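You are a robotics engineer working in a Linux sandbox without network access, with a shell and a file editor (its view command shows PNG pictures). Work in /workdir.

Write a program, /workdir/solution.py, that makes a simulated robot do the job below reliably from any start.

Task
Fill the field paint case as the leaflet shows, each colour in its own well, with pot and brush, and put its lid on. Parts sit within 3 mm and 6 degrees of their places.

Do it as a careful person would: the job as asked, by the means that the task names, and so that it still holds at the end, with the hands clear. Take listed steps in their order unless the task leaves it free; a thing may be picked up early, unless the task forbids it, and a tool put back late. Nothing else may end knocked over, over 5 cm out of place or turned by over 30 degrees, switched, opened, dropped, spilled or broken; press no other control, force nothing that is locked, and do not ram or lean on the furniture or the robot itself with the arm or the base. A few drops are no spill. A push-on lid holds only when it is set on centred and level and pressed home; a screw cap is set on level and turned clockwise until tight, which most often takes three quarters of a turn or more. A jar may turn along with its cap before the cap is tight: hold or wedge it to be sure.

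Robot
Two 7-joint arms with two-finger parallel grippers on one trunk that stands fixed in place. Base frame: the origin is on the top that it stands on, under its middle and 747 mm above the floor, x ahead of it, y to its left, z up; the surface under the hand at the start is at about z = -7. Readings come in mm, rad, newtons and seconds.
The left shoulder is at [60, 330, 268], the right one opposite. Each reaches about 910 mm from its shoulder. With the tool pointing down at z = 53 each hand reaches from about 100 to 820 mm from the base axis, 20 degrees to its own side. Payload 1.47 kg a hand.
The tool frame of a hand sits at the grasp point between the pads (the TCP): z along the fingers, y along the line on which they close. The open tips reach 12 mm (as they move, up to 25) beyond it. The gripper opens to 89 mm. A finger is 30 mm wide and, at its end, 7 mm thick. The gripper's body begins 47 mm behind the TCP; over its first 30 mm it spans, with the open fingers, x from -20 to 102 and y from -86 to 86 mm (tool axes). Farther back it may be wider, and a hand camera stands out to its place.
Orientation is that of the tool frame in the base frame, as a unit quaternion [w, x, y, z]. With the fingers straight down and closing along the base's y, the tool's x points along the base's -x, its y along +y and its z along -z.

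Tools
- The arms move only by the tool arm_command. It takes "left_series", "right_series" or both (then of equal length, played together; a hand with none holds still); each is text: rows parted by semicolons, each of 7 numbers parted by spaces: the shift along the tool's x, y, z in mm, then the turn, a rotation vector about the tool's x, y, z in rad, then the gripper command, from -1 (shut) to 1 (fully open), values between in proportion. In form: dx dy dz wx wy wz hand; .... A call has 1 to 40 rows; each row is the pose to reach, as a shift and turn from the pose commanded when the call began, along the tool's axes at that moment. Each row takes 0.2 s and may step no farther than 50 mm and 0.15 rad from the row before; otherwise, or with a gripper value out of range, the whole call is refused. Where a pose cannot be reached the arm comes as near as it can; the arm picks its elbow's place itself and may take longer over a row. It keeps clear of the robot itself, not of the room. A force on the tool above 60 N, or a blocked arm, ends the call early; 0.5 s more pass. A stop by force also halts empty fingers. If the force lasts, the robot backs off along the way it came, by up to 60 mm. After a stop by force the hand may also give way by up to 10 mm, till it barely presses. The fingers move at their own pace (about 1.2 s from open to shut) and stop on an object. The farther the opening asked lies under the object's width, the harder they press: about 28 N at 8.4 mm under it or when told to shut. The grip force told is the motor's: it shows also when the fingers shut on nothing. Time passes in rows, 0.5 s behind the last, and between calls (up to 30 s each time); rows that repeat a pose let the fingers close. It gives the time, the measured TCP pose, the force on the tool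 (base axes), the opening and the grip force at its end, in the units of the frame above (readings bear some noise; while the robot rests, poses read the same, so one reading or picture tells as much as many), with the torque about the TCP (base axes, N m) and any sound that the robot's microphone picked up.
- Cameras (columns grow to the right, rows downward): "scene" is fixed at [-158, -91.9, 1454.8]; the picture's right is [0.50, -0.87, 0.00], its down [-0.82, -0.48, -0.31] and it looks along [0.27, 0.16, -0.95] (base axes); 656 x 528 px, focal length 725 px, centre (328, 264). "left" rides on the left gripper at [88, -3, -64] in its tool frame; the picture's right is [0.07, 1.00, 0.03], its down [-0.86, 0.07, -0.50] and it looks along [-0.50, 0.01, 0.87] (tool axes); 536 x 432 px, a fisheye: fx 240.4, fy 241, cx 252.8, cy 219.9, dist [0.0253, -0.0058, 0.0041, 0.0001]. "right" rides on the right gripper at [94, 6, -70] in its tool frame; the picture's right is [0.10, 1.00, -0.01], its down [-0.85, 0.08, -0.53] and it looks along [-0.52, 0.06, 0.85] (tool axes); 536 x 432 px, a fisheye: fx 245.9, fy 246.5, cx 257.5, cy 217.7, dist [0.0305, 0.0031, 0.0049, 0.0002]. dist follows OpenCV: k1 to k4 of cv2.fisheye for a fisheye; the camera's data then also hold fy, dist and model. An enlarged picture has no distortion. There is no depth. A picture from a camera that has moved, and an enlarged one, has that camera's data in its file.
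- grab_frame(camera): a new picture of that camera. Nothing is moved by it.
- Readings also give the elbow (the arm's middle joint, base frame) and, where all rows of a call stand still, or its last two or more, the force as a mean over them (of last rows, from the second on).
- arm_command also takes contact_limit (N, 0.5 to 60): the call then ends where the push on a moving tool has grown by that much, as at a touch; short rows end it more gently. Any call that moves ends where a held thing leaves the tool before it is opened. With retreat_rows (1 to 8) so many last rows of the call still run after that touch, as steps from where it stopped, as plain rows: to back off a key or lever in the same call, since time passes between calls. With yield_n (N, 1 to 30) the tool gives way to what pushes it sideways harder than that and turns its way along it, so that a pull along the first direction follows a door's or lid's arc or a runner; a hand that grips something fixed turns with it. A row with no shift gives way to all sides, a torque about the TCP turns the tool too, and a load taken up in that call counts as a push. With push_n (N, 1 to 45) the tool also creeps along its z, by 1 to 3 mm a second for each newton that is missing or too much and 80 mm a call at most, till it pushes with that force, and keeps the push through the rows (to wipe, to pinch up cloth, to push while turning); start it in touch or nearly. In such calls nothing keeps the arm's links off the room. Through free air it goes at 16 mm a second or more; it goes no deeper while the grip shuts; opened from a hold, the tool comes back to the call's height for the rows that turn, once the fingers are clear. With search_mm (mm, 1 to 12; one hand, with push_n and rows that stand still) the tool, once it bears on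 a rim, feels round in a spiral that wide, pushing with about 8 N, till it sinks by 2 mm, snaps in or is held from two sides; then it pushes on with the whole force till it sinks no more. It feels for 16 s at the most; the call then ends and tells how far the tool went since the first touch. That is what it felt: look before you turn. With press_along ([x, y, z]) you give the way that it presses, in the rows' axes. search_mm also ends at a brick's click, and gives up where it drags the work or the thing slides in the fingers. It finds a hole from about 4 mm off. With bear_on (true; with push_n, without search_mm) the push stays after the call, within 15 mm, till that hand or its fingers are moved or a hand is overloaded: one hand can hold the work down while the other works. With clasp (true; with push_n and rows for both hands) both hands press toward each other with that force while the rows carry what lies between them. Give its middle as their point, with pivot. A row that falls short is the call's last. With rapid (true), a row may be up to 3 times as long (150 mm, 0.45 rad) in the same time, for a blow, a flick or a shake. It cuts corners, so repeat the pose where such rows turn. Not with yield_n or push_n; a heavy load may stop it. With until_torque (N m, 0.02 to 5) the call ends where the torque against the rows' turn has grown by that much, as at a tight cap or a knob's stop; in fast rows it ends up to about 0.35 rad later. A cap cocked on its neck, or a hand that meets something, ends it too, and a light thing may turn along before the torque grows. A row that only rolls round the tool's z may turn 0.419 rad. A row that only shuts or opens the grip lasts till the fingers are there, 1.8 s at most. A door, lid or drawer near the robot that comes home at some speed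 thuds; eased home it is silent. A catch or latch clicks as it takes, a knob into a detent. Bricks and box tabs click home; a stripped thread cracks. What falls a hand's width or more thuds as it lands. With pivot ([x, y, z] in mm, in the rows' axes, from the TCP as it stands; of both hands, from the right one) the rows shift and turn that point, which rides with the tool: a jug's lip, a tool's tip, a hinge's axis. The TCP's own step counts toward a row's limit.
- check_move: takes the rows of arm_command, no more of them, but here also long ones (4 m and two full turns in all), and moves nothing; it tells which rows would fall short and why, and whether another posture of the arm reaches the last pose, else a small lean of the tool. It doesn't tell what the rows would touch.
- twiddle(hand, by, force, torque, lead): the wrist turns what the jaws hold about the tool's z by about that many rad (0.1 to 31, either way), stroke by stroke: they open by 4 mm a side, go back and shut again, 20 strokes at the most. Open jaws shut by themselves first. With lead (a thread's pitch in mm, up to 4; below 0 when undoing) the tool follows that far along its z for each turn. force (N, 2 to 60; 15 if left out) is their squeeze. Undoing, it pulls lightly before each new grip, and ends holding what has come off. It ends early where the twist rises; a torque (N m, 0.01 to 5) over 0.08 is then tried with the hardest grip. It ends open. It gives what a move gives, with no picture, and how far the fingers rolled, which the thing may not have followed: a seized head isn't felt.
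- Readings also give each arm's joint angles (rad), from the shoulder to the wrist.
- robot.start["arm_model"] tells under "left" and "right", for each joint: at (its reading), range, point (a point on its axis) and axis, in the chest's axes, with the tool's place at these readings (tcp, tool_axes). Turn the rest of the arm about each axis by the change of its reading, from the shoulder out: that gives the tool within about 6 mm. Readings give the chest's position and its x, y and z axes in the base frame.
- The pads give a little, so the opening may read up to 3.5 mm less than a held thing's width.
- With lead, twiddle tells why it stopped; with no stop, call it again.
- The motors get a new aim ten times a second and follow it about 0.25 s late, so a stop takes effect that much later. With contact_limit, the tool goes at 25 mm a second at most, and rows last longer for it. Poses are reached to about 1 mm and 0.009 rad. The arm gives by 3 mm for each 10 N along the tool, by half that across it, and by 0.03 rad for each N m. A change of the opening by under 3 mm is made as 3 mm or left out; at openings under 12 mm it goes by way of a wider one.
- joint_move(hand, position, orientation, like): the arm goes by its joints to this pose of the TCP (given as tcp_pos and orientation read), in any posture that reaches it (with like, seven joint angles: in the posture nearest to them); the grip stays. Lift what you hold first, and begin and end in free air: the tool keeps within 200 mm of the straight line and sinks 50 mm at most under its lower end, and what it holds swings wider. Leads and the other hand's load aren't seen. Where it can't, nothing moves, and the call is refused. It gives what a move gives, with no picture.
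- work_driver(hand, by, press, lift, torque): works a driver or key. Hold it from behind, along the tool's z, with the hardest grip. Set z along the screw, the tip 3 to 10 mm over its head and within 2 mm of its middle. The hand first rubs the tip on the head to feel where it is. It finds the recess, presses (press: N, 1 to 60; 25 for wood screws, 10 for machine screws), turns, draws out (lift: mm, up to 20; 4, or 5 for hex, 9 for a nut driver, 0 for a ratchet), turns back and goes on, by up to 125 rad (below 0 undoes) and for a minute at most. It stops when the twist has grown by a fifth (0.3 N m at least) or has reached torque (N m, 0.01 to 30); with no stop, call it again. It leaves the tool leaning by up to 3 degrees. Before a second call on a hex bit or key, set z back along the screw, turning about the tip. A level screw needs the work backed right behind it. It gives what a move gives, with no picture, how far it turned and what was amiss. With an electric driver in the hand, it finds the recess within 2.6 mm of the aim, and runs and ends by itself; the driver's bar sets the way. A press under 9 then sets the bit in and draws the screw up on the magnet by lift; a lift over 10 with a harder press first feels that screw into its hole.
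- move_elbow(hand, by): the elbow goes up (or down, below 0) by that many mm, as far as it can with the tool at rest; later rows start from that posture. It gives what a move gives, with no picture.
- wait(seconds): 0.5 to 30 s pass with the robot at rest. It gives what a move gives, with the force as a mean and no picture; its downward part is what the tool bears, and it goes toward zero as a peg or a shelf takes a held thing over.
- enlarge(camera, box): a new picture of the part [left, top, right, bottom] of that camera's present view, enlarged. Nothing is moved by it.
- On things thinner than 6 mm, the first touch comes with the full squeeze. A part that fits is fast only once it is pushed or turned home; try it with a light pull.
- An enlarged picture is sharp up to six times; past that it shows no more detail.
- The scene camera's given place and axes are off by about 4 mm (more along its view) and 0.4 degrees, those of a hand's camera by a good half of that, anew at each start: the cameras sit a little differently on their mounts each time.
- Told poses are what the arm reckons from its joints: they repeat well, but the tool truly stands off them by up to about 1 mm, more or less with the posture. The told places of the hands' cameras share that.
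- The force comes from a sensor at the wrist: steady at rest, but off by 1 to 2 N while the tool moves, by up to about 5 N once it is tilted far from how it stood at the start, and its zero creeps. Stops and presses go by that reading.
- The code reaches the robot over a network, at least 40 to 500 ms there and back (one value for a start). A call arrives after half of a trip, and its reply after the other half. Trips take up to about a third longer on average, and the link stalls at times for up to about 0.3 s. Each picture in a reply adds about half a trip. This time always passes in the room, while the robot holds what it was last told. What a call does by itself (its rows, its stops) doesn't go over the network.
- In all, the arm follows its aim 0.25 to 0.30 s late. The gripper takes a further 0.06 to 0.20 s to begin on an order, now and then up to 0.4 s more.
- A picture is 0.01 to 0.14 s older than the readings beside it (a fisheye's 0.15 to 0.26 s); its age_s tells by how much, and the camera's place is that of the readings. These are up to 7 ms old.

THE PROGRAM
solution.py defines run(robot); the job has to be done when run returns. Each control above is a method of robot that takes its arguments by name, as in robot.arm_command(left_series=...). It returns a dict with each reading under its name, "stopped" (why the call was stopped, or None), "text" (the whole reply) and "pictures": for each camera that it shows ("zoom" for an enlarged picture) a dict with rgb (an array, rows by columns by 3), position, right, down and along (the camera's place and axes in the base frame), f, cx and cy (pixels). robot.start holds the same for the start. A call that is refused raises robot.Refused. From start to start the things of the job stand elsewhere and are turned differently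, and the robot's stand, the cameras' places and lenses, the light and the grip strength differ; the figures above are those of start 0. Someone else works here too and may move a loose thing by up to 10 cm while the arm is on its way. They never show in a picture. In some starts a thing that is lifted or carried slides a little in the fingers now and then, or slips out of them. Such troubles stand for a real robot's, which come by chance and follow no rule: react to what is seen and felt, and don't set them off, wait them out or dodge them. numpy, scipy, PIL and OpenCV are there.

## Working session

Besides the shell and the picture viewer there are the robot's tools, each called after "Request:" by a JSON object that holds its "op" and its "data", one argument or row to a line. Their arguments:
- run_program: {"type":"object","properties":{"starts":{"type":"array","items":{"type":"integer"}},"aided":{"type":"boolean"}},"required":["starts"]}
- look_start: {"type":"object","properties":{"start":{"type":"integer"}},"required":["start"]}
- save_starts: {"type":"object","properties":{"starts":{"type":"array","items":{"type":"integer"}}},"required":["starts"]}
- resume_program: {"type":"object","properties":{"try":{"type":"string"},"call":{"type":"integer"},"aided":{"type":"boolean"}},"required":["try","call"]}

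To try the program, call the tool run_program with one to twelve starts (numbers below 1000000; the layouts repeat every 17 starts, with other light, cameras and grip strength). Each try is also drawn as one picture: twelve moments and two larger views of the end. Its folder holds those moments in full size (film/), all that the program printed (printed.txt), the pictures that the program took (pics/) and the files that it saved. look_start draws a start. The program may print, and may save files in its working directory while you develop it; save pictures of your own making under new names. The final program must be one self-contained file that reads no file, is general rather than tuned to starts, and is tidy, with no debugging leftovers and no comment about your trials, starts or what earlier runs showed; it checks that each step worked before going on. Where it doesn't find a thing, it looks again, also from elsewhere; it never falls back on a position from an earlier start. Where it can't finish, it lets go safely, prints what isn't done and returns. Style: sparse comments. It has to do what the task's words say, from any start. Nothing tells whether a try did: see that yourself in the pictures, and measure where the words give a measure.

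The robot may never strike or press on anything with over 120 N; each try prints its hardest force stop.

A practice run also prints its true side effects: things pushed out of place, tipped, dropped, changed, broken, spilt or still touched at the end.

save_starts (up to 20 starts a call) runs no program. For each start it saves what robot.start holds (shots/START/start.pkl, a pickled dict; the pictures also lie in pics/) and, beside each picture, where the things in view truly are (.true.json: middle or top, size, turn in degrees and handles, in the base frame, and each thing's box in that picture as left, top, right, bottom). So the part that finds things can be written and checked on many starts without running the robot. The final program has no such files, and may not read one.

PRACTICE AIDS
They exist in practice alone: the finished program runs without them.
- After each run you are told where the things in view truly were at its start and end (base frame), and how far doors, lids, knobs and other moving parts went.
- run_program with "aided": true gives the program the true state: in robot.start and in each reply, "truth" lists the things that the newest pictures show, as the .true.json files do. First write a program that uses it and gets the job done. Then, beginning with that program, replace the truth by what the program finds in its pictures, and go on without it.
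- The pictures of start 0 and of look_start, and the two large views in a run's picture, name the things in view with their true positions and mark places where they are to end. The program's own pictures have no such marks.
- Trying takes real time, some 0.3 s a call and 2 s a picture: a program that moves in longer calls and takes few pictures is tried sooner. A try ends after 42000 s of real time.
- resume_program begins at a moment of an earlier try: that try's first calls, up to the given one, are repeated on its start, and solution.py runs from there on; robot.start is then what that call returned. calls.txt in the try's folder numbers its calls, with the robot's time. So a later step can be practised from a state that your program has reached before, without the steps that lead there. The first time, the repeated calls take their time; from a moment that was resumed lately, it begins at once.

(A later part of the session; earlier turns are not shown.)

```bash
cd /workdir && cat src/g_room.py src/f_parts.py
```

```text
# ---------------------------------------------------------------- the room and the ways through it

MAST_BOXES = round_boxes(52, -20, 115) + [([-300, -45, 0], [10, 45, 600])]
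BASE_BOXES = [([-130, -72, -20], [72, 72, 0])] + round_boxes(64, 0, 14) + round_boxes(52, 0, 260)
SIDE_REACH, TALLEST_PART, PILE_HEIGHT = 730.0, 30.0, 90.0
HOVER = 35.0


class Room:
    """What stands about, as far as it has been seen."""

    def __init__(self, arms):
        self.arms, self.scale = arms, 1.0
        self.case = self.board = self.leaflet = None
        self.parts, self.clutter = [], []
        self.board_top = self.table_top = 0.0

    def on_board(self, points, margin=0.0):
        return (abs(self.board.inv(points)[..., :2]) < np.multiply(BOARD_SIZE, self.scale) / 2 - margin).all(-1)

    def in_case(self, points):
        return (abs(self.case.inv(points)[..., :2]) < np.multiply(CASE_INNER, self.scale) / 2).all(-1)

    def floor(self, points, margin=0.0):
        outside = np.where(self.on_board(points, margin), self.board_top, self.table_top)
        return np.where(self.in_case(points), self.case.p[2], outside)

    def settled(self, part, seen):
        """The seen pose, rid of such errors in tilt and distance as a picture from afar leaves."""
        pose, ray = seen.pose, seen.pose.p - seen.eye
        upward = max([*pose.R.T, *-pose.R.T], key=lambda axis: axis[2])
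        if not self.in_case(pose.p) and norm(upward[:2]) * max(part.high - part.low) < norm(ray) / 55:
            pose = Pose(pose.p, turn(np.cross(upward, Z)) @ pose.R)
        points = pose(grid(*np.linspace(part.low, part.high, 9).T))
        gap = (points[:, 2] - self.floor(points, 1.0)).min()
        return pose + -gap * ray / ray[2] if abs(gap) < (norm(ray) - 170) / 25 else pose

    def tall_things(self):
        things = [blocks(MAST_BOXES)] + [blocks(BASE_BOXES, Pose(arm.shoulder * [1, 1, 0])) for arm in self.arms]
        return things + ([blocks([SHEET_BOX], self.leaflet)] if self.leaflet else [])

    def keep_out(self):
        """What a travelling hand stays out of: all that could lie on the table, seen or not."""
        things = self.tall_things() + [blocks([([-2e3, -2e3, -99], [2e3, 2e3, self.board_top + TALLEST_PART])])]
        if self.board:
            side = BOARD_SIZE[0] * self.scale / 2 + 50
            things.append(blocks([([side, -900, 0], [2e3, 900, PILE_HEIGHT]),
                                  ([-2e3, -900, 0], [-side, 900, PILE_HEIGHT])], self.board.at_height(self.table_top)))
        return np.concatenate(things + self.part_blocks())

    def place(self, part):
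        return self.case @ part.seat if part.seated else part.pose

    def part_blocks(self, without=None):
        left_out = [without] + [arm.part for arm in self.arms]
        return [blocks(part.boxes, self.place(part)) for part in self.parts if not part.lost and part not in left_out]

    def case_walls(self):
        (x, y), (inner_x, inner_y) = np.array(CASE_OUTER) / 2, np.array(CASE_INNER) / 2
        walls = [(-x, -y, x, -inner_y), (-x, inner_y, x, y), (-x, -y, -inner_x, y), (inner_x, -y, x, y)]
        return blocks(self.scale * np.array([([*w[:2], -CASE_FOOT], [*w[2:], CASE_TOP]) for w in walls]), self.case)

    def standing_things(self, without):
        return np.concatenate(self.tall_things() + self.clutter + self.part_blocks(without) + [self.case_walls()])

    def obstacles(self, without):
        floors = [blocks([([-2e3, -2e3, -99], [2e3, 2e3, self.table_top])])]
        for size, pose in ((BOARD_SIZE, self.board), (CASE_INNER, self.case)):
            x, y = np.multiply(size, self.scale) / 2
            floors.append(blocks([([-x, -y, -30], [x, y, 0])], pose))
        return np.concatenate(floors + [self.standing_things(without)])

    def sideways(self, points):
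        return abs((self.case or Pose().spun(-90)).inv(points)[..., 0])

    def suits(self, arm, joints):
        """The arm stays over the work area, where there is no wall, and its wrist well above it."""
        pivots, now = arm.forward(joints)[1], arm.forward(arm.joints)[1]
        limit = max(SIDE_REACH if self.case else 0, self.sideways(arm.shoulder) + 45, self.sideways(now).max() + 5)
        return self.sideways(pivots).max() < limit and joints[1] > -1.3 and pivots[5, 2] > 130

    def reaches(self, arm, *poses):
        return all(joints is not None and self.suits(arm, joints) for joints in map(arm.solve, poses))

    def route(self, arm, goal):
        """Stops in free air, from above the hand to above the goal, or None."""
        keep_out = self.keep_out()

        def above(pose):
            lifted = (pose + rise * Z for rise in range(0, 160, 5))
            return next((stop for stop in lifted if clearance(arm.body(stop), keep_out) >= 8), None)

        def clear(start, end):
            count = int((abs(end - start) * [1, 1, 1, 0.7, 0.5, 0.5, 0.3]).max() / 0.06) + 2
            return all(self.suits(arm, joints) and clearance(arm.body(arm.forward(joints)[0]), keep_out) >= 3
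                       for joints in np.linspace(start, end, count + 1)[1:])

        first, last = above(arm.aim) or arm.aim, above(goal)
        if last is None or not self.reaches(arm, last, goal):
            return None
        start = arm.joints if first.near(arm.aim, 1, 1) or arm.solve(first) is None else arm.solve(first)
        heading = arm.sense * bearing((first.p + last.p) / 2 - arm.shoulder)
        high, ready = (first + 50 * Z, last + 50 * Z), arm.station(np.clip(heading, -60, 45), 400, 220)
        for between in ([], high[1:], high[:1], high, [ready], [high[0], ready, high[1]]):
            postures = [start] + [arm.solve(stop) for stop in (*between, last)]
            if all(joints is not None for joints in postures) and all(map(clear, postures, postures[1:])):
                return [first, *between, last]
        return None


def strain(arm, pose):
    """A cost for turning the wrist far from mid-range."""
    return (wrap(pose.yaw - arm.outward(pose.p)) / 55) ** 2


class Planner:
    """Chooses grips, and the poses in which held parts are let go."""

    def __init__(self, room):
        self.room = room

    def fits(self, part, tool, width, spread, least, obstacles=None):
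        obstacles = self.room.obstacles(part) if obstacles is None else obstacles
        return clearance(blocks(finger_boxes(width, spread) + HAND_BOXES, tool), obstacles, 2.0) >= least

    def open_grips(self, part, pose, square):
        """The grips that a hand can take, cheapest first."""
        room, options = self.room, []
        obstacles = room.obstacles(part)
        for grip, arm in itertools.product(part.grips(pose, square), room.arms):
            tool = pose @ grip.tool
            outside = abs(room.board.inv(tool([110, 0, -70]))[0]) - BOARD_SIZE[0] * room.scale / 2
            failures = sum(arm is other and tool.near(failed, 8, 12) for other, failed in part.failed_grips)
            cost = strain(arm, tool) + max(0.0, outside - 50) / 10 + norm(tool.p - arm.shoulder) / 100 + 15 * failures
            options.append(grip._replace(cost=grip.cost + cost, arm=arm))
        in_reach = {}
        for grip in sorted(options, key=lambda grip: grip.cost):
            tool = pose @ grip.tool
            kind = grip.arm, tool.R.round(2).tobytes()
            if not in_reach.setdefault(kind, True):
                continue
            for spread in (8.0, 5.0, 3.0):
                if self.fits(part, tool, grip.width, spread, 0.8, obstacles):
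                    in_reach[kind] = room.reaches(grip.arm, tool, tool.backed(HOVER))
                    if in_reach[kind]:
                        yield grip._replace(cost=grip.cost + 8 - spread, spread=spread)
                    break

    def seating(self, arm, part, held, width):
        """The cost of putting the part in when it is held so, and its pose in the case; or None."""
        room, options = self.room, []
        things = room.standing_things(part)
        hand = finger_boxes(width, 2.5) + HAND_BOXES
        for twin in part.twins:
            place = part.seat @ Pose(R=twin)
            tool = room.case @ place @ held.inv
            tips = tool(grid((-15, 15), (-width / 2 - 9, width / 2 + 9), [tip_reach(width)]))
            short = room.case.p[2] + 0.7 - tips[:, 2].min()
            if short > (5.5 if isinstance(part, Brush) else 1.3):
                continue
            place, tool = place + max(short, 0) * Z, tool + max(short, 0) * Z
            spare = clearance(blocks(hand, tool), things, 3.0)
            if spare > -0.5 and room.reaches(arm, tool, tool + HOVER * Z):
                options.append((strain(arm, tool) + 2 * (3 - spare) + (180 - tool.tilt), place))
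        return min(options, key=lambda option: option[0], default=None)

    def direct_grip(self, part, pose):
        """The best grip with which the part can go straight to its seat, or None."""
        best = None
        for grip in self.open_grips(part, pose, True):
            if best and grip.cost > best.cost:
                break
            seating = self.seating(grip.arm, part, part.like(grip.tool.inv, Pose(R=FINGERS_DOWN)), grip.width)
            if seating and (best is None or grip.cost + seating[0] < best.cost):
                best = grip._replace(cost=grip.cost + seating[0])
        return best

    def grip_for(self, part):
        grip = self.direct_grip(part, part.pose)
        if grip is None:
            grips = itertools.islice(self.open_grips(part, part.pose, False), 400)
            grip = next((g for g in grips if self.stopover(g.arm, part, g.tool.inv, g.width)), None)
        return grip

    def free_spots(self, part):
        room = self.room
        radius = norm(part.high[:2])
        spots = room.board(grid(np.arange(-350, 351, 25), np.arange(-125, 126, 25), [0]))
        spots = spots[room.on_board(spots, min(radius + 15, 60))]
        things, taken = room.standing_things(part), []
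        for spot in sorted(spots, key=lambda spot: norm(spot - part.pose.p)):
            if all(norm(spot - other) > 45 for other in taken) and \
                    clearance(blocks(round_boxes(max(radius, 45), 0, 40), Pose(spot)), things) > 0:
                taken.append(spot)
                yield spot

    def stopover(self, arm, part, held, width):
        """A tool pose that sets the part on the board, better placed for the next grip; or None."""
        def tilt(pitch):
            return Pose(R=FINGERS_DOWN @ about(Y, pitch) @ held.R).tilt

        pitch = min(range(-20, 51, 2), key=tilt)
        upright = tilt(pitch) < 32
        if not upright:
            pitch = min(range(-20, 61, 2), key=lambda pitch: abs(tilt(pitch) - 90))
            if part.pose.tilt < 120 or abs(tilt(pitch) - 90) > 12:
                return None
        room, hand = self.room, finger_boxes(width, 6.0) + HAND_BOXES
        things = room.standing_things(part)
        for spot, yaw in itertools.product(self.free_spots(part), (0, 45, -45, 90, -90, 135, -135)):
            lying = Pose(spot, about(Z, arm.outward(spot) + yaw) @ FINGERS_DOWN @ about(Y, pitch) @ held.R)
            lying += (spot[2] - lying(corners(part.low, part.high))[:, 2].min()) * Z
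            tool = lying @ held.inv
            if norm((spot - arm.shoulder)[:2]) > 250 and clearance(blocks(hand, tool), things) > 6 \
                    and room.reaches(arm, tool, tool + 45 * Z, tool.backed(HOVER)) \
                    and (not upright or self.direct_grip(part, lying.levelled().at_height(spot[2] - part.low[2]))):
                return tool
        return None


# ---------------------------------------------------------------- the parts

Sighting = namedtuple("Sighting", "pose quality eye colour")
Grip = namedtuple("Grip", "cost tool width arm spread", defaults=(None, 0.0))
NEARBY = (30, 30, 8, 30, 30, 40)


class Part:
    """A loose thing with its seat in the case's frame."""

    twins = [np.eye(3), about(Z, 180)]
    foot = 4.65
    pitches = range(-30, 61, 10)
    inset, engaged, rise, depth = 1.6, 2.0, 2.6, WELL_DEPTH
    likely, sure, margin = 0.38, 0.5, 12.0
    cell, yaws = 1.0, [0]

    def __init__(self, name, scale, outline, boxes, place):
        self.name, self.scale, self.outline = name, scale, outline
        self.boxes = np.array(boxes, float) * scale
        self.low, self.high = self.boxes[:, 0].min(0), self.boxes[:, 1].max(0)
        self.seat = Pose(np.multiply(place, scale))
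        self.pose, self.lost, self.seated = None, True, False
        self.failed_grips = []

    def surroundings(self, pose):
        return pose(corners(self.low - [self.margin, self.margin, 0], self.high + [self.margin, self.margin, 0]))

    def guesses(self, view, middle, radius):
        """Poses worth a fit, for a part that stands at the height of middle."""
        return likely_places([view], self.outline, middle[2] - self.low[2], middle - radius, middle + radius,
                             self.cell, self.yaws, 3)

    def fit(self, view, guess, give=NEARBY):
        finest = max(0.4, 1.1 / view.density(guess.p))
        reaches = [reach for reach in (3 * self.cell, 1.5 * self.cell, 0.7) if reach > finest] + [finest]
        return Sighting(*self.outline.fit([view], guess, reaches, give), view.camera.p, None)

    def like(self, pose, other):
        """The same placement, turned as nearly like the other as the part's symmetry allows."""
        return min((pose @ Pose(R=twin) for twin in self.twins), key=lambda twin: twin.apart(other)[1])

    def sits(self, case):
        offset = (case @ self.seat).inv @ self.like(self.pose, case @ self.seat)
        return offset.near(Pose(), 2.0, 4.0)

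    def grips(self, pose, square):
        """Ways to take the part as it lies. Square ones leave its foot free for the seat."""
        options = grid((0, 7, -7), (0, 2, -2, 5, -5), (0, 1.5, 3)) if square else grid(self.pitches, range(-12, 13, 4), (0, 2.5))
        for cost, handle, half in self.handles():
            half = np.multiply(half, self.scale)
            face = grid(np.linspace(-0.9, 0.9, 7), [0], np.linspace(-0.95, 0.95, 20)) * half
            tips = grid((-15, 15), (-half[1] - 9, half[1] + 9), [0])
            up = Z if square else (pose @ handle).R[2]
            for pitch, shift, back in options:
                pads = Pose(R=FINGERS_DOWN @ about(Y, pitch)) @ Pose(shift * X)
                lean = 180 - (pose @ handle @ pads).tilt
                if lean > 62:
                    continue
                room = (pads(tips) @ up).min() + abs(up) @ half - (self.foot if square else 2.5)
                pads = pads.backed(back - min(room / -(pads.R[:, 2] @ up), 6.0))
                local = pads.inv(face)
                share = np.mean((abs(local[:, 0]) < 14) & (local[:, 2] < 0))
                if share >= 0.25:
                    effort = cost + 30 * max(0.0, 0.6 - share) + 0.2 * abs(shift) + back + lean / 8 + square * abs(pitch)
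                    yield Grip(effort, handle @ pads.backed(tip_reach(2 * half[1])), 2 * half[1])

    def corner(self, sides):
        return np.r_[sides * self.high[:2], self.low[2]]

    def way_in(self, sides):
        """Poses in the seat's frame: one corner dips in and finds the walls, then the rest follows."""
        corner, (length, width, _) = self.corner(sides), self.high - self.low
        tilt = self.rise * np.array([-sides[1] / width, sides[0] / length, 0])
        low = self.depth - self.engaged
        for out, height, tilted in ((-self.inset, self.depth + 2.5, 1), (-self.inset, low, 1), (1.0, low, 1),
                                    (1.3, low, 0), (0, -0.5, 0)):
            R = turn(tilted * tilt)
            yield Pose(corner + np.r_[out * sides, height] - R @ corner, R)


class Pan(Part):
    pitches = range(-170, 181, 10)

    def __init__(self, number, scale, colour):
        half = np.array(PAN_SIZE) / 2
        super().__init__(f"pan {number + 1}", scale, pan_outline(scale), [(-half, half)],
                         [*WELLS[number], half[2] - WELL_DEPTH])
        self.colour = colour

    def guesses(self, view, middle, radius):
        top = middle[2] + PAN_SIZE[2] * self.scale
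        return [guess for quad in even_patches(view, top) for guess in pan_guesses(view, quad, top, self.scale)]

    def fit(self, view, guess, give=NEARBY):
        seen = super().fit(view, guess, give)
        return seen._replace(colour=pan_colour(view, seen.pose, self.scale))

    def handles(self):
        width, length, height = np.array(PAN_SIZE) / 2
        for spin in (0, 180):
            yield 0, Pose().spun(spin), (width, length, height)
            yield 8, Pose().spun(spin + 90), (length, width, height)


class Pot(Part):
    twins = [about(Z, spin) for spin in range(0, 360, 30)]
    foot, likely = 6.5, 0.55

    def __init__(self, scale):
        super().__init__("pot", scale, pot_outline(scale), round_boxes(POT_RADIUS, -POT_HEIGHT / 2, POT_HEIGHT / 2),
                         [*POT_WELL, POT_HEIGHT / 2 - WELL_DEPTH])

    def like(self, pose, other):
        return pose.spun((pose.inv @ other).yaw)

    def corner(self, sides):
        return super().corner(unit(sides))

    def handles(self):
        for twin in self.twins:
            yield 0, Pose(R=twin), (8, POT_RADIUS, POT_HEIGHT / 2)


class Brush(Part):
    twins = [about(X, roll) for roll in (0, 8, -8, 14, -14)]
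    foot, pitches = 2.4, (0, 15, -15, 30)
    cell, yaws = 2.0, range(0, 180, 6)

    def __init__(self, scale, tip_to_pot):
        half = np.array(BRUSH_SIZE) / 2
        super().__init__("brush", scale, brush_outline(scale), [(-half, half)], [*SLOT, half[2] - WELL_DEPTH])
        self.seat = self.seat.spun(0 if tip_to_pot else 180)

    def fit(self, view, guess, give=NEARBY):
        def golden(pose):
            colours = view.colours(pose(grid(FERRULE + np.arange(3, 15, 2), (-2, 0, 2), [3]) * self.scale))
            return np.median((colours[:, 1] - colours[:, 2]) / (colours[:, 1] + 10)) if len(colours) else 0.2

        pose = super().fit(view, guess, give).pose
        other_way = pose @ Pose((FERRULE - BRUSH_SIZE[0] / 2) * self.scale * X, about(Z, 180))
        return super().fit(view, max((pose, other_way), key=golden), give)

    def like(self, pose, other):
        _, y, z = pose.R.T @ other.R[:, 2]
        return pose @ Pose(R=turn(np.arctan2(-y, z) * X))

    def handles(self):
        for x, spin in itertools.product(range(-44, 13, 6), (0, 180)):
            yield abs(x + 8) / 3, Pose(x * self.scale * X).spun(spin), (12, BRUSH_SIZE[1] / 2, BRUSH_SIZE[2] / 2)

    def way_in(self, sides):
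        return [Pose([0.4, 0, 6]), Pose([0.4, 0, 0])]


class Lid(Part):
    foot, pitches = 4.0, (0, 15, -15, 30)
    inset, engaged, rise, depth = 2.0, 3.0, 4.5, LID_FOOT - LID_THICK
    cell, yaws = 2.5, range(0, 180, 4)

    def __init__(self, scale):
        (x, y), (window_x, window_y) = np.array(CASE_OUTER) / 2, np.array(WINDOW_SIZE) / 2
        knob = np.array(KNOB_SIZE) / 2
        bars = [(-x, -y, x, -window_y), (-x, window_y, x, y), (-x, -y, -WINDOW_X - window_x, y),
                (WINDOW_X + window_x, -y, x, y), (window_x - WINDOW_X, -y, WINDOW_X - window_x, y)]
        boxes = [([*bar[:2], -LID_FOOT], [*bar[2:], 0]) for bar in bars] + [(knob * [-1, -1, 0], knob * [1, 1, 2])]
        super().__init__("lid", scale, lid_outline(scale), boxes, [0, 0, CASE_TOP + LID_THICK])

    def sits(self, case):
        seat = case @ self.seat
        rim = corners(self.low, self.high)
        return norm(self.like(self.pose, seat)(rim) - seat(rim)).max() < 2.5

    def handles(self):
        width, length, height = np.array(KNOB_SIZE) / 2
        for spin in (0, 180):
            yield 0, Pose(height * self.scale * Z).spun(spin + 90), (length, width, height)
            yield 25, Pose(height * self.scale * Z).spun(spin), (width, length, height)
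```

```bash
cd /workdir && cat src/h_scout.py src/i_job.py
```

```text
# ---------------------------------------------------------------- moving about and looking

LOOKS = (350, (0, 45, -45, 90, -90, 135, -135)), (300, (70, -70, 115, -115, 20, -20))


class Scout:
    """Takes the hands about the room and keeps its picture up to date."""

    def __init__(self, room):
        self.room = room

    def park(self, arm):
        room = self.room
        outward = np.clip(560 - room.sideways(arm.shoulder), -20, 300) if room.case else 0
        if not arm.parked and not self.follow(arm, arm.station(-np.degrees(np.arcsin(outward / 330)), 330, 240)):
            raise Trouble(f"the {arm.name} arm cannot make room")
        arm.parked = True

    def follow(self, arm, goal, route=None):
        route = route or self.room.route(arm, goal)
        if route is None:
            return False
        if not arm.aim.near(route[0], 1, 1):
            arm.move(route[0])
        for stop in route[1:]:
            if not arm.swing(stop):
                if not arm.can_follow(steps(arm.aim, [stop])):
                    return False
                arm.move(stop)
        if not arm.aim.near(goal, 1, 1):
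            if not arm.can_follow([goal]):
                return False
            arm.approach(goal)
        return True

    def travel(self, arm, goal):
        """Go there with the other arm out of the way; tells whether there was a way."""
        route = self.room.route(arm, goal)
        if route is None:
            return False
        self.park(next(other for other in self.room.arms if other is not arm))
        arm.parked = False
        return self.follow(arm, goal, route)

    def face(self, target, distance, yaws=LOOKS[0][1], pitches=(10, 0, 20, -10, 30, -20, -30), arms=None):
        """Bring a hand's camera before the target, by the earliest choices that work; gives that arm, or None."""
        arms = sorted(arms or self.room.arms, key=lambda arm: norm(arm.shoulder - target))
        ranks = itertools.product(range(len(arms)), range(len(yaws)), range(len(pitches)))
        for rank in sorted(ranks, key=lambda rank: np.dot(rank, (6, 0.5, 1))):
            arm, yaw, pitch = arms[rank[0]], yaws[rank[1]], pitches[rank[2]]
            if self.travel(arm, arm.viewpoint(target, distance, arm.outward(target) + yaw, pitch)):
                arm.grip(arm.opening if arm.part else FULL_GAP)
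                return arm
        return None

    def fit_case(self, views, middle, radius, yaws, give=LEVEL):
        room = self.room
        filled = [part for part in room.parts if part.seated]
        outline = case_outline(room.scale, [part.seat.p[:2] / room.scale for part in filled])
        places = likely_places(views, outline, middle[2], middle - radius, middle + radius, 2.5, yaws)
        return best_of(outline.fit(views, place, (12, 6, 3, 1.5, 1), give) for place in places)

    def find_case(self):
        room = self.room
        middle = np.array([350, 0, room.case.p[2] if room.case else BOARD_THICK + CASE_FOOT])
        for heading, arm in itertools.product((40, 0), [arm for arm in room.arms if arm.part] or room.arms):
            if self.travel(arm, arm.station(heading, 470, 340)):
                views = [arm.picture((left, -1.1), (left + 1.45, 0.35)) for left in (-1.3, -0.15)]
                case, quality = self.fit_case(views, middle, np.array([280, 600, 0]), range(0, 360, 4))
                if quality > 0.5:
                    room.case = case
                    return
        raise Trouble("the case is not to be seen")

    def case_view(self, arm, margin=10.0):
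        x, y = np.multiply(CASE_OUTER, self.room.scale) / 2 + margin
        return arm.look(self.room.case(corners([-x, -y, 0], [x, y, CASE_TOP])))

    def calibrate(self, arm, scale=None):
        """Measure the camera's mount on the empty case, by sight and then by touch."""
        room, views, poses = self.room, [], []
        for distance, yaws, pitches in ((330, (0, -30, 30, -70), (0, 10, -10, 20, -20, 30)),
                                        (190, (-75, -50), (0, -15, 15, -30)), (190, (0, -20), (-28, -15, 35)),
                                        (150, (0, 20), (0, 8, -8, 16, -16)), (190, (75, 50), (0, -15, 15, -30))):
            if self.face(room.case.p, distance, yaws, pitches, [arm]):
                view = self.case_view(arm)
                pose, quality = self.fit_case([view], room.case.p, 40, room.case.yaw + np.arange(-4, 5, 2), FREE)
                if quality > 0.6:
                    views.append(view)
                    poses.append(pose)
                    room.case = pose.levelled()
        if len(views) < 3:
            raise Trouble(f"the {arm.name} camera does not make out the case")
        arm.mount, room.case, room.scale, miss = calibrate(views, poses, arm.mount, room.scale, scale)
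        note("calib", arm.name, len(views), miss, room.scale * 246)
        arm.mount += self.height_error(arm) * Z

    def height_error(self, arm):
        """By how much the camera sees the case too high, as the finger tips feel it."""
        room = self.room
        arm.grip(14)
        pokes = [room.case @ Pose([x, y, tip_reach(arm.gap)], about(Z, spin) @ FINGERS_DOWN)
                 for x, y in ((75, -35), (84, 52)) for spin in (0, 180)]
        for poke in sorted(pokes, key=lambda poke: round(strain(arm, poke) / 3)):
            if room.reaches(arm, poke) and self.travel(arm, poke + HOVER * Z):
                poke = room.case.inv @ poke
                arm.pause()
                self.see_case(arm)
                poke = room.case @ poke
                arm.approach(poke + 8 * Z)
                touched = arm.move(poke + -5 * Z, mm=1.5, contact_limit=3)
                error = poke.p[2] - arm.pose.p[2]
                arm.move(poke + HOVER * Z)
                if touched:
                    note("touch", error)
                    room.case += -error * Z
                    return error
        return 0.0

    def see_case(self, arm):
        room, before = self.room, self.room.case
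        filled = [part for part in room.parts if part.seated]
        view = self.case_view(arm)
        for part in filled:
            view.hide_boxes(part.boxes, before @ part.seat)
        if arm.part:
            view.hide_boxes(arm.part.boxes, view.tool @ arm.held)
        outline = case_outline(room.scale, [part.seat.p[:2] / room.scale for part in filled])
        case, quality = outline.fit([view], before, (4, 2, 1, 0.6), LEVEL)
        note("case", quality, rel(before, case))
        if quality < 0.55:
            self.find_case()
            raise Trouble("the case has been moved")
        room.case = case

    def examine(self, arm, part, place):
        """The sightings of such a part in a close picture of that place, best first."""
        view = arm.look(part.surroundings(place))
        guesses = [place, *part.guesses(view, place.p + part.low[2] * Z, part.margin)]
        sightings = sorted((part.fit(view, guess) for guess in guesses), key=lambda seen: -seen.quality)
        note("exam", part.name, place.p, sightings[0].quality, sightings[0].pose.tilt, rel(place, sightings[0].pose))
        return [seen for seen in sightings if seen.quality > part.sure and not self.is_mirage(part, seen)]

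    def is_mirage(self, part, seen):
        """Print on the leaflet and the pattern of the empty wells can look like parts."""
        room = self.room
        if not isinstance(part, Pan) or not room.in_case(seen.pose.p):
            return room.leaflet.inv(seen.pose.p)[2] < 0
        top = seen.pose(PAN_RIM * Z)
        spot = room.case.inv(top + (top - seen.eye) * (room.case.p[2] - 1.5 - top[2]) / (top - seen.eye)[2])
        lengthwise = abs(seen.pose.R[:, 1] @ room.case.R[:, 0]) < 0.12
        on_well = lengthwise and norm(np.multiply(WELLS, room.scale) - spot[:2]).min() < 3.5
        return seen.quality < 0.62 and (on_well or seen.pose.tilt > 50)

    def scan(self, target, kinds, distance, yaws):
        """Look the table over around the target. Gives the picture, and what it shows that was not known."""
        arm = self.face(target, distance, yaws)
        if arm is None:
            return None, []
        view = arm.look(np.array([target + point for point, _ in circle(0.48 * distance)]))
        found = []
        for kind in kinds:
            known = [self.room.place(part).p for part in self.room.parts if type(part) is type(kind) and not part.lost]
            rough = [kind.fit(view, guess) for guess in kind.guesses(view, target, 0.5 * distance)]
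            for seen in sorted(rough, key=lambda seen: -seen.quality):
                apart = [norm(view.project(place) - view.project(seen.pose.p)) / view.density(place) for place in known]
                if seen.quality > kind.likely and min(apart, default=99) > 8 and not self.is_mirage(kind, seen):
                    known.append(seen.pose.p)
                    close = [new for new in self.examine(arm, kind, seen.pose) if norm(new.pose.p - seen.pose.p) < 20]
                    found += [(kind, new) for new in close[:1]]
        return view, found

    def table_places(self, second_look):
        columns, rows = ((-450, -225, 0, 225, 450), (-220, -10, 170)) if second_look else ((-340, -110, 120, 350), (-140, 105))
        places = [self.room.case([x, y, -CASE_FOOT]) for k, x in enumerate(columns) for y in rows[::(-1) ** k]]
        return [np.maximum(place, [100, -2e3, -2e3]) for place in places]

    def survey(self):
        """Find the board and every part; gives the sightings of the pans."""
        room, views, pans, others = self.room, [], [], {}
        pan, *singles = room.parts[len(WELLS) - 1:]
        for second_look in (False, True):
            for target in self.table_places(second_look):
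                wanted = [part for part in singles if part not in others or others[part].quality < 0.7]
                if second_look and len(pans) >= len(WELLS) and len(others) == len(singles):
                    break
                view, found = self.scan(target, [pan] + wanted, *LOOKS[second_look])
                views += [view] if view else []
                for kind, seen in found:
                    if kind is not pan:
                        others[kind] = max(seen, others.get(kind, seen), key=lambda seen: seen.quality)
                    elif not room.in_case(seen.pose.p):
                        same = [old for old in pans if norm((old.pose.p - seen.pose.p)[:2]) < 11]
                        pans = [old for old in pans if all(old is not twin for twin in same)]
                        pans.append(max(same + [seen], key=lambda seen: seen.quality))
        self.find_board(views)
        for part, seen in others.items():
            self.record(part, seen)
        self.find_clutter(views, [(pan, seen.pose) for seen in pans] + [(part, part.pose) for part in others])
        return pans

    def record(self, part, seen):
        pose = part.like(seen.pose, (part.pose or seen.pose).levelled())
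        part.pose, part.lost = self.room.settled(part, seen._replace(pose=pose)), False

    def find_board(self, views):
        room = self.room
        room.board_top = room.case.p[2] - CASE_FOOT * room.scale
        room.table_top = room.board_top - BOARD_THICK * room.scale
        outline = board_outline(room.scale)
        places = likely_places(views, outline, room.board_top, room.case.p - 120, room.case.p + 120, 4.0,
                               room.case.yaw + np.arange(-15, 16, 1.0))
        room.board, quality = best_of(outline.fit(views, place, (10, 5, 2.5), RESTING) for place in places)
        note("board", quality, rel(room.case, room.board))
        if quality < 0.3:
            raise Trouble("the board under the case is not to be made out")

    def find_clutter(self, views, known):
        """Note the wooden bits on the board, such as the brush's rests, as obstacles."""
        room, cell, height = self.room, 2.0, 10.0
        xs, ys = (np.arange(12 - half, half - 12, cell) for half in np.multiply(BOARD_SIZE, room.scale) / 2)
        places = room.board(grid(xs, ys, [height - 2])).reshape(len(xs), len(ys), 3)
        votes = np.zeros(places.shape[:2])
        for view in views:
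            view.hide(room.case(corners([-125, -80, -CASE_FOOT], [125, 80, CASE_TOP]) * room.scale))
            for part, pose in known:
                view.hide(pose(corners(part.low, part.high)), 1.0)
            pixels = view.project(places)
            shown, warmth = view.shows(pixels), sample(view.warm, pixels)
            if shown.any():
                votes += shown * np.sign(warmth - np.median(warmth[shown]) - 22)
        _, _, patches, _ = cv2.connectedComponentsWithStats(np.uint8(votes > 0))
        for y, x, length, width, area in patches[1:]:
            if 3 <= area < 150:
                low = np.array([xs[x] - cell / 2, ys[y] - cell / 2, 0])
                room.clutter.append(blocks([(low, low + [width * cell, length * cell, height])], room.board))
        note("clutter", [c[0, :2, :2].ravel().round() for c in room.clutter])

    def read_leaflet(self):
        """Gives the wells' colours, and whether the brush's tip points to the pot."""
        room = self.room
        for x, distance in ((165, 260), (165, 340), (30, 320), (-110, 320), (300, 320), (-250, 320)):
            target = room.case([x, 265, 30])
            for arm in sorted(room.arms, key=lambda arm: norm(arm.shoulder - target)):
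                yaw = wrap(room.case.yaw + 90 - arm.outward(target))
                if self.face(target, distance, yaw + np.array([0, 25, -25, 50, -50]), (-24, -14, -4), [arm]):
                    plan = read_plan(arm.picture((-0.5, -0.6), (0.5, 0.3)))
                    if plan:
                        colours, tip_to_pot, room.leaflet = plan
                        note("leaflet", tip_to_pot, rel(room.case, room.leaflet))
                        return colours, tip_to_pot
        raise Trouble("the leaflet's picture from above is not to be seen")


# ---------------------------------------------------------------- the job

class Job:
    def __init__(self, robot):
        self.room = Room([Arm(robot, "right"), Arm(robot, "left")])
        self.scout, self.planner = Scout(self.room), Planner(self.room)
        self.pans = []
        self.corner_sides = itertools.cycle(np.array([(1, 1), (-1, -1), (1, -1), (-1, 1)], float))

    def prepare(self):
        room, scout = self.room, self.scout
        scout.find_case()
        better, other = sorted(room.arms, key=lambda arm: abs(norm((room.case.p - arm.shoulder)[:2]) - 430))
        scout.calibrate(better)
        scout.calibrate(other, room.scale)
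        colours, tip_to_pot = scout.read_leaflet()
        self.pans = [Pan(number, room.scale, colour) for number, colour in enumerate(colours)]
        room.parts = self.pans + [Brush(room.scale, tip_to_pot), Pot(room.scale), Lid(room.scale)]
        sightings = scout.survey()
        costs = np.array([self.colour_costs(seen) - 0.3 * seen.quality for seen in sightings]).reshape(-1, len(WELLS))
        for found, number in zip(*linear_sum_assignment(costs)):
            pan, seen = self.pans[number], sightings[found]
            scout.record(pan, seen)
            note("assign", pan.name, pan.pose.p, pan.pose.tilt, seen.quality, seen.colour, pan.colour)
            pan.colour = pan.colour if seen.colour is None else seen.colour

    def colour_costs(self, seen):
        if seen.colour is None:
            return np.full(len(self.pans), 0.2)
        return colour_gaps([seen.colour], [pan.colour for pan in self.pans])[0]

    def could_be(self, part, seen):
        """Whether the sighting is of this part rather than of another pan."""
        if not isinstance(part, Pan):
            return True
        costs = self.colour_costs(seen)
        taken = any(norm(self.room.place(pan).p - seen.pose.p) < 8 for pan in self.pans if not pan.lost and pan is not part)
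        return not taken and costs[self.pans.index(part)] < costs.min() + 0.06

    def see(self, arm, part):
        """Look closely where the part should be."""
        seen = next((seen for seen in self.scout.examine(arm, part, part.pose) if self.could_be(part, seen)), None)
        if seen is None:
            part.lost = True
            raise Trouble(f"the {part.name} is not where it was")
        self.scout.record(part, seen)

    def search(self, part):
        """Look for a lost part, first near its last place, then over the whole table."""
        room, scout = self.room, self.scout
        last = (part.pose or room.case).at_height(room.board_top).p
        looks = [(np.maximum(last, [100, -2e3, -2e3]), look) for look in LOOKS]
        for second_look in (False, True):
            places = sorted(scout.table_places(second_look), key=lambda place: norm(place - last))
            looks += [(place, LOOKS[second_look]) for place in places]
        for target, look in looks:
            for _, seen in scout.scan(target, [part], *look)[1]:
                if part.lost and self.could_be(part, seen):
                    scout.record(part, seen)
                elif seen.colour is not None:
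                    other = self.pans[self.colour_costs(seen).argmin()]
                    if other is not part and not other.seated:
                        scout.record(other, seen)
            if not part.lost:
                return
        raise GiveUp(f"the {part.name} is nowhere to be seen")

    def pick(self, part):
        """Take the part; gives the arm that holds it."""
        grip = self.planner.grip_for(part)
        if grip is None:
            part.lost = True
            raise Trouble(f"there is no room to take the {part.name}")
        arm, planned = grip.arm, part.pose
        note("grip", part.name, arm.name, grip.cost, grip.width, grip.spread, rel(Pose(R=FINGERS_DOWN), grip.tool))
        part.failed_grips.append((arm, planned @ grip.tool))
        if not self.scout.travel(arm, (planned @ grip.tool).backed(HOVER)):
            raise Trouble(f"there is no way to the {part.name}")
        arm.grip(max(grip.width + 24, 50))
        self.see(arm, part)
        tool = part.pose @ grip.tool
        if not planned.near(part.pose, 8, 8) or not self.planner.fits(part, tool, grip.width, grip.spread, -0.5):
            part.failed_grips.pop()
            raise Trouble(f"the {part.name} lies otherwise than it seemed")
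        if not arm.can_follow([tool.backed(20), tool]):
            raise Trouble(f"the {arm.name} hand cannot get at the {part.name}")
        arm.opening = grip.width + 2 * grip.spread
        arm.move(tool.backed(22), tool.backed(22))
        arm.approach(tool)
        arm.grip(0)
        note("gap", arm.gap, arm.force)
        if abs(arm.gap - grip.width) > 3:
            arm.grip(grip.width + 2 * grip.spread)
            raise Trouble(f"the fingers missed the {part.name}")
        part.failed_grips.pop()
        arm.part, arm.held, arm.width = part, grip.tool.inv, grip.width
        arm.move(tool + 6 * Z, tool + HOVER * Z, mm=10)
        return arm

    def see_held(self, arm):
        """Look how the part sits in the fingers."""
        part = arm.part
        arm.pause()
        view = arm.look(part.surroundings(arm.pose @ arm.held), mask_fingers=not isinstance(part, Pan))
        guess = view.tool @ arm.held
        seen = part.fit(view, guess)
        if seen.quality < 0.65:
            pads = view.tool @ Pose((tip_reach(arm.width) - 4) * Z)
            slips = [pads @ Pose([x, 0, z], about(Y, pitch)) @ pads.inv @ guess
                     for x, z, pitch in grid((-5, 0, 5), (0, 4), (-15, 0, 15))]
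            seen = max([seen] + [part.fit(view, slip) for slip in slips], key=lambda seen: seen.quality)
        note("held", part.name, seen.quality, rel(guess, part.like(seen.pose, guess)), arm.gap)
        if seen.quality > part.likely:
            arm.held = view.tool.inv @ part.like(seen.pose, guess)
        if abs(arm.gap - arm.width) > 3:
            raise Trouble(f"the {part.name} has slipped")
        return seen.quality > part.likely

    def let_go(self, arm, spread):
        arm.part.pose, arm.part = arm.pose @ arm.held, None
        arm.grip(arm.width + 2 * spread)
        arm.move(arm.aim.backed(10), arm.aim.backed(HOVER), mm=10)
        arm.grip(max(arm.width + 24, 50))

    def set_down(self, arm):
        """Put the held part on a free spot of the board, to take it anew."""
        part = arm.part
        tool = self.planner.stopover(arm, part, arm.held, arm.width)
        if tool is None or not self.scout.travel(arm, tool + 45 * Z):
            raise Trouble(f"there is no place to set the {part.name} down")
        note("stopover", tool.p, tool.tilt, (tool @ arm.held).tilt)
        arm.approach(tool + 6 * Z)
        arm.move(tool + -3 * Z, mm=1.5, contact_limit=3)
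        self.let_go(arm, 6.0)

    def seat(self, arm):
        """Carry the held part over its seat and put it in; tells whether it can go in as it is held."""
        room, part = self.room, arm.part
        for _ in range(3):
            seating = self.planner.seating(arm, part, arm.held, arm.width)
            hover = seating and room.case @ seating[1] @ arm.held.inv + HOVER * Z
            if not seating or not (arm.aim.near(hover, 12, 5) or self.scout.travel(arm, hover)):
                return False
            held, case = arm.held, room.case
            if not self.see_held(arm):
                return False
            self.scout.see_case(arm)
            seating = self.planner.seating(arm, part, arm.held, arm.width)
            if seating and held.near(arm.held, 3, 4) and case.near(room.case, 6, 3):
                self.insert(arm, room.case @ seating[1])
                return True
        return False

    def insert(self, arm, place):
        part = arm.part
        entry, *path = [place @ pose @ arm.held.inv for pose in part.way_in(next(self.corner_sides))]

        def stands_out():
            foot = corners(part.low, part.high * [1, 1, 0] + part.low * Z)
            return ((place.inv @ arm.pose @ arm.held)(foot) - foot)[:, 2].mean()

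        arm.approach(entry)
        arm.move(*path, mm=0.8, degrees=1.5)
        note("insert", part.name, stands_out(), arm.force, rel(place, arm.pose @ arm.held))
        if stands_out() > 1.5:
            arm.move(*[place.spun(yaw) @ place.inv @ path[-1] for yaw in (2, -2, 0)], degrees=0.7)
            note("wiggle", stands_out(), arm.force, rel(place, arm.pose @ arm.held))
        if stands_out() > 1.5:
            raise Trouble(f"the {part.name} did not go in")
        self.let_go(arm, 2.5)
        self.see(arm, part)
        part.seated = True
        self.scout.see_case(arm)
        part.seated = part.sits(self.room.case)
        note("SEATED" if part.seated else "ASKEW", part.name, rel(self.room.case @ part.seat, part.like(part.pose, self.room.case @ part.seat)))

    def back_off(self):
        """After trouble: note what has left the fingers, and lift the hands clear."""
        for arm in self.room.arms:
            if arm.parked:
                continue
            arm.pause()
            if arm.part and arm.gap < min(arm.width, PAN_SIZE[2]) - 3:
                arm.part.pose, arm.part.lost, arm.part = arm.pose @ arm.held, True, None
            if clearance(arm.body(arm.aim), self.room.keep_out()) < 0:
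                arm.move(arm.aim + 25 * Z if arm.part else arm.aim.backed(25), mm=10)

    def put_in(self, part):
        for _ in range(14):
            try:
                arm = next((arm for arm in self.room.arms if arm.part), None)
                if arm is None and part.lost:
                    self.search(part)
                arm = arm or self.pick(part)
                if not self.seat(arm):
                    self.see_held(arm)
                    self.set_down(arm)
            except Trouble as trouble:
                print(f"Trying again: {trouble}")
                note("TROUBLE", str(trouble))
                self.back_off()
            if part.seated:
                return
        raise GiveUp(f"the {part.name} would not go into its place")

    def work(self):
        self.prepare()
        for part in self.room.parts:
            self.put_in(part)
        for arm in self.room.arms:
            self.scout.park(arm)


def run(robot):
    job = Job(robot)
    job.work()
```

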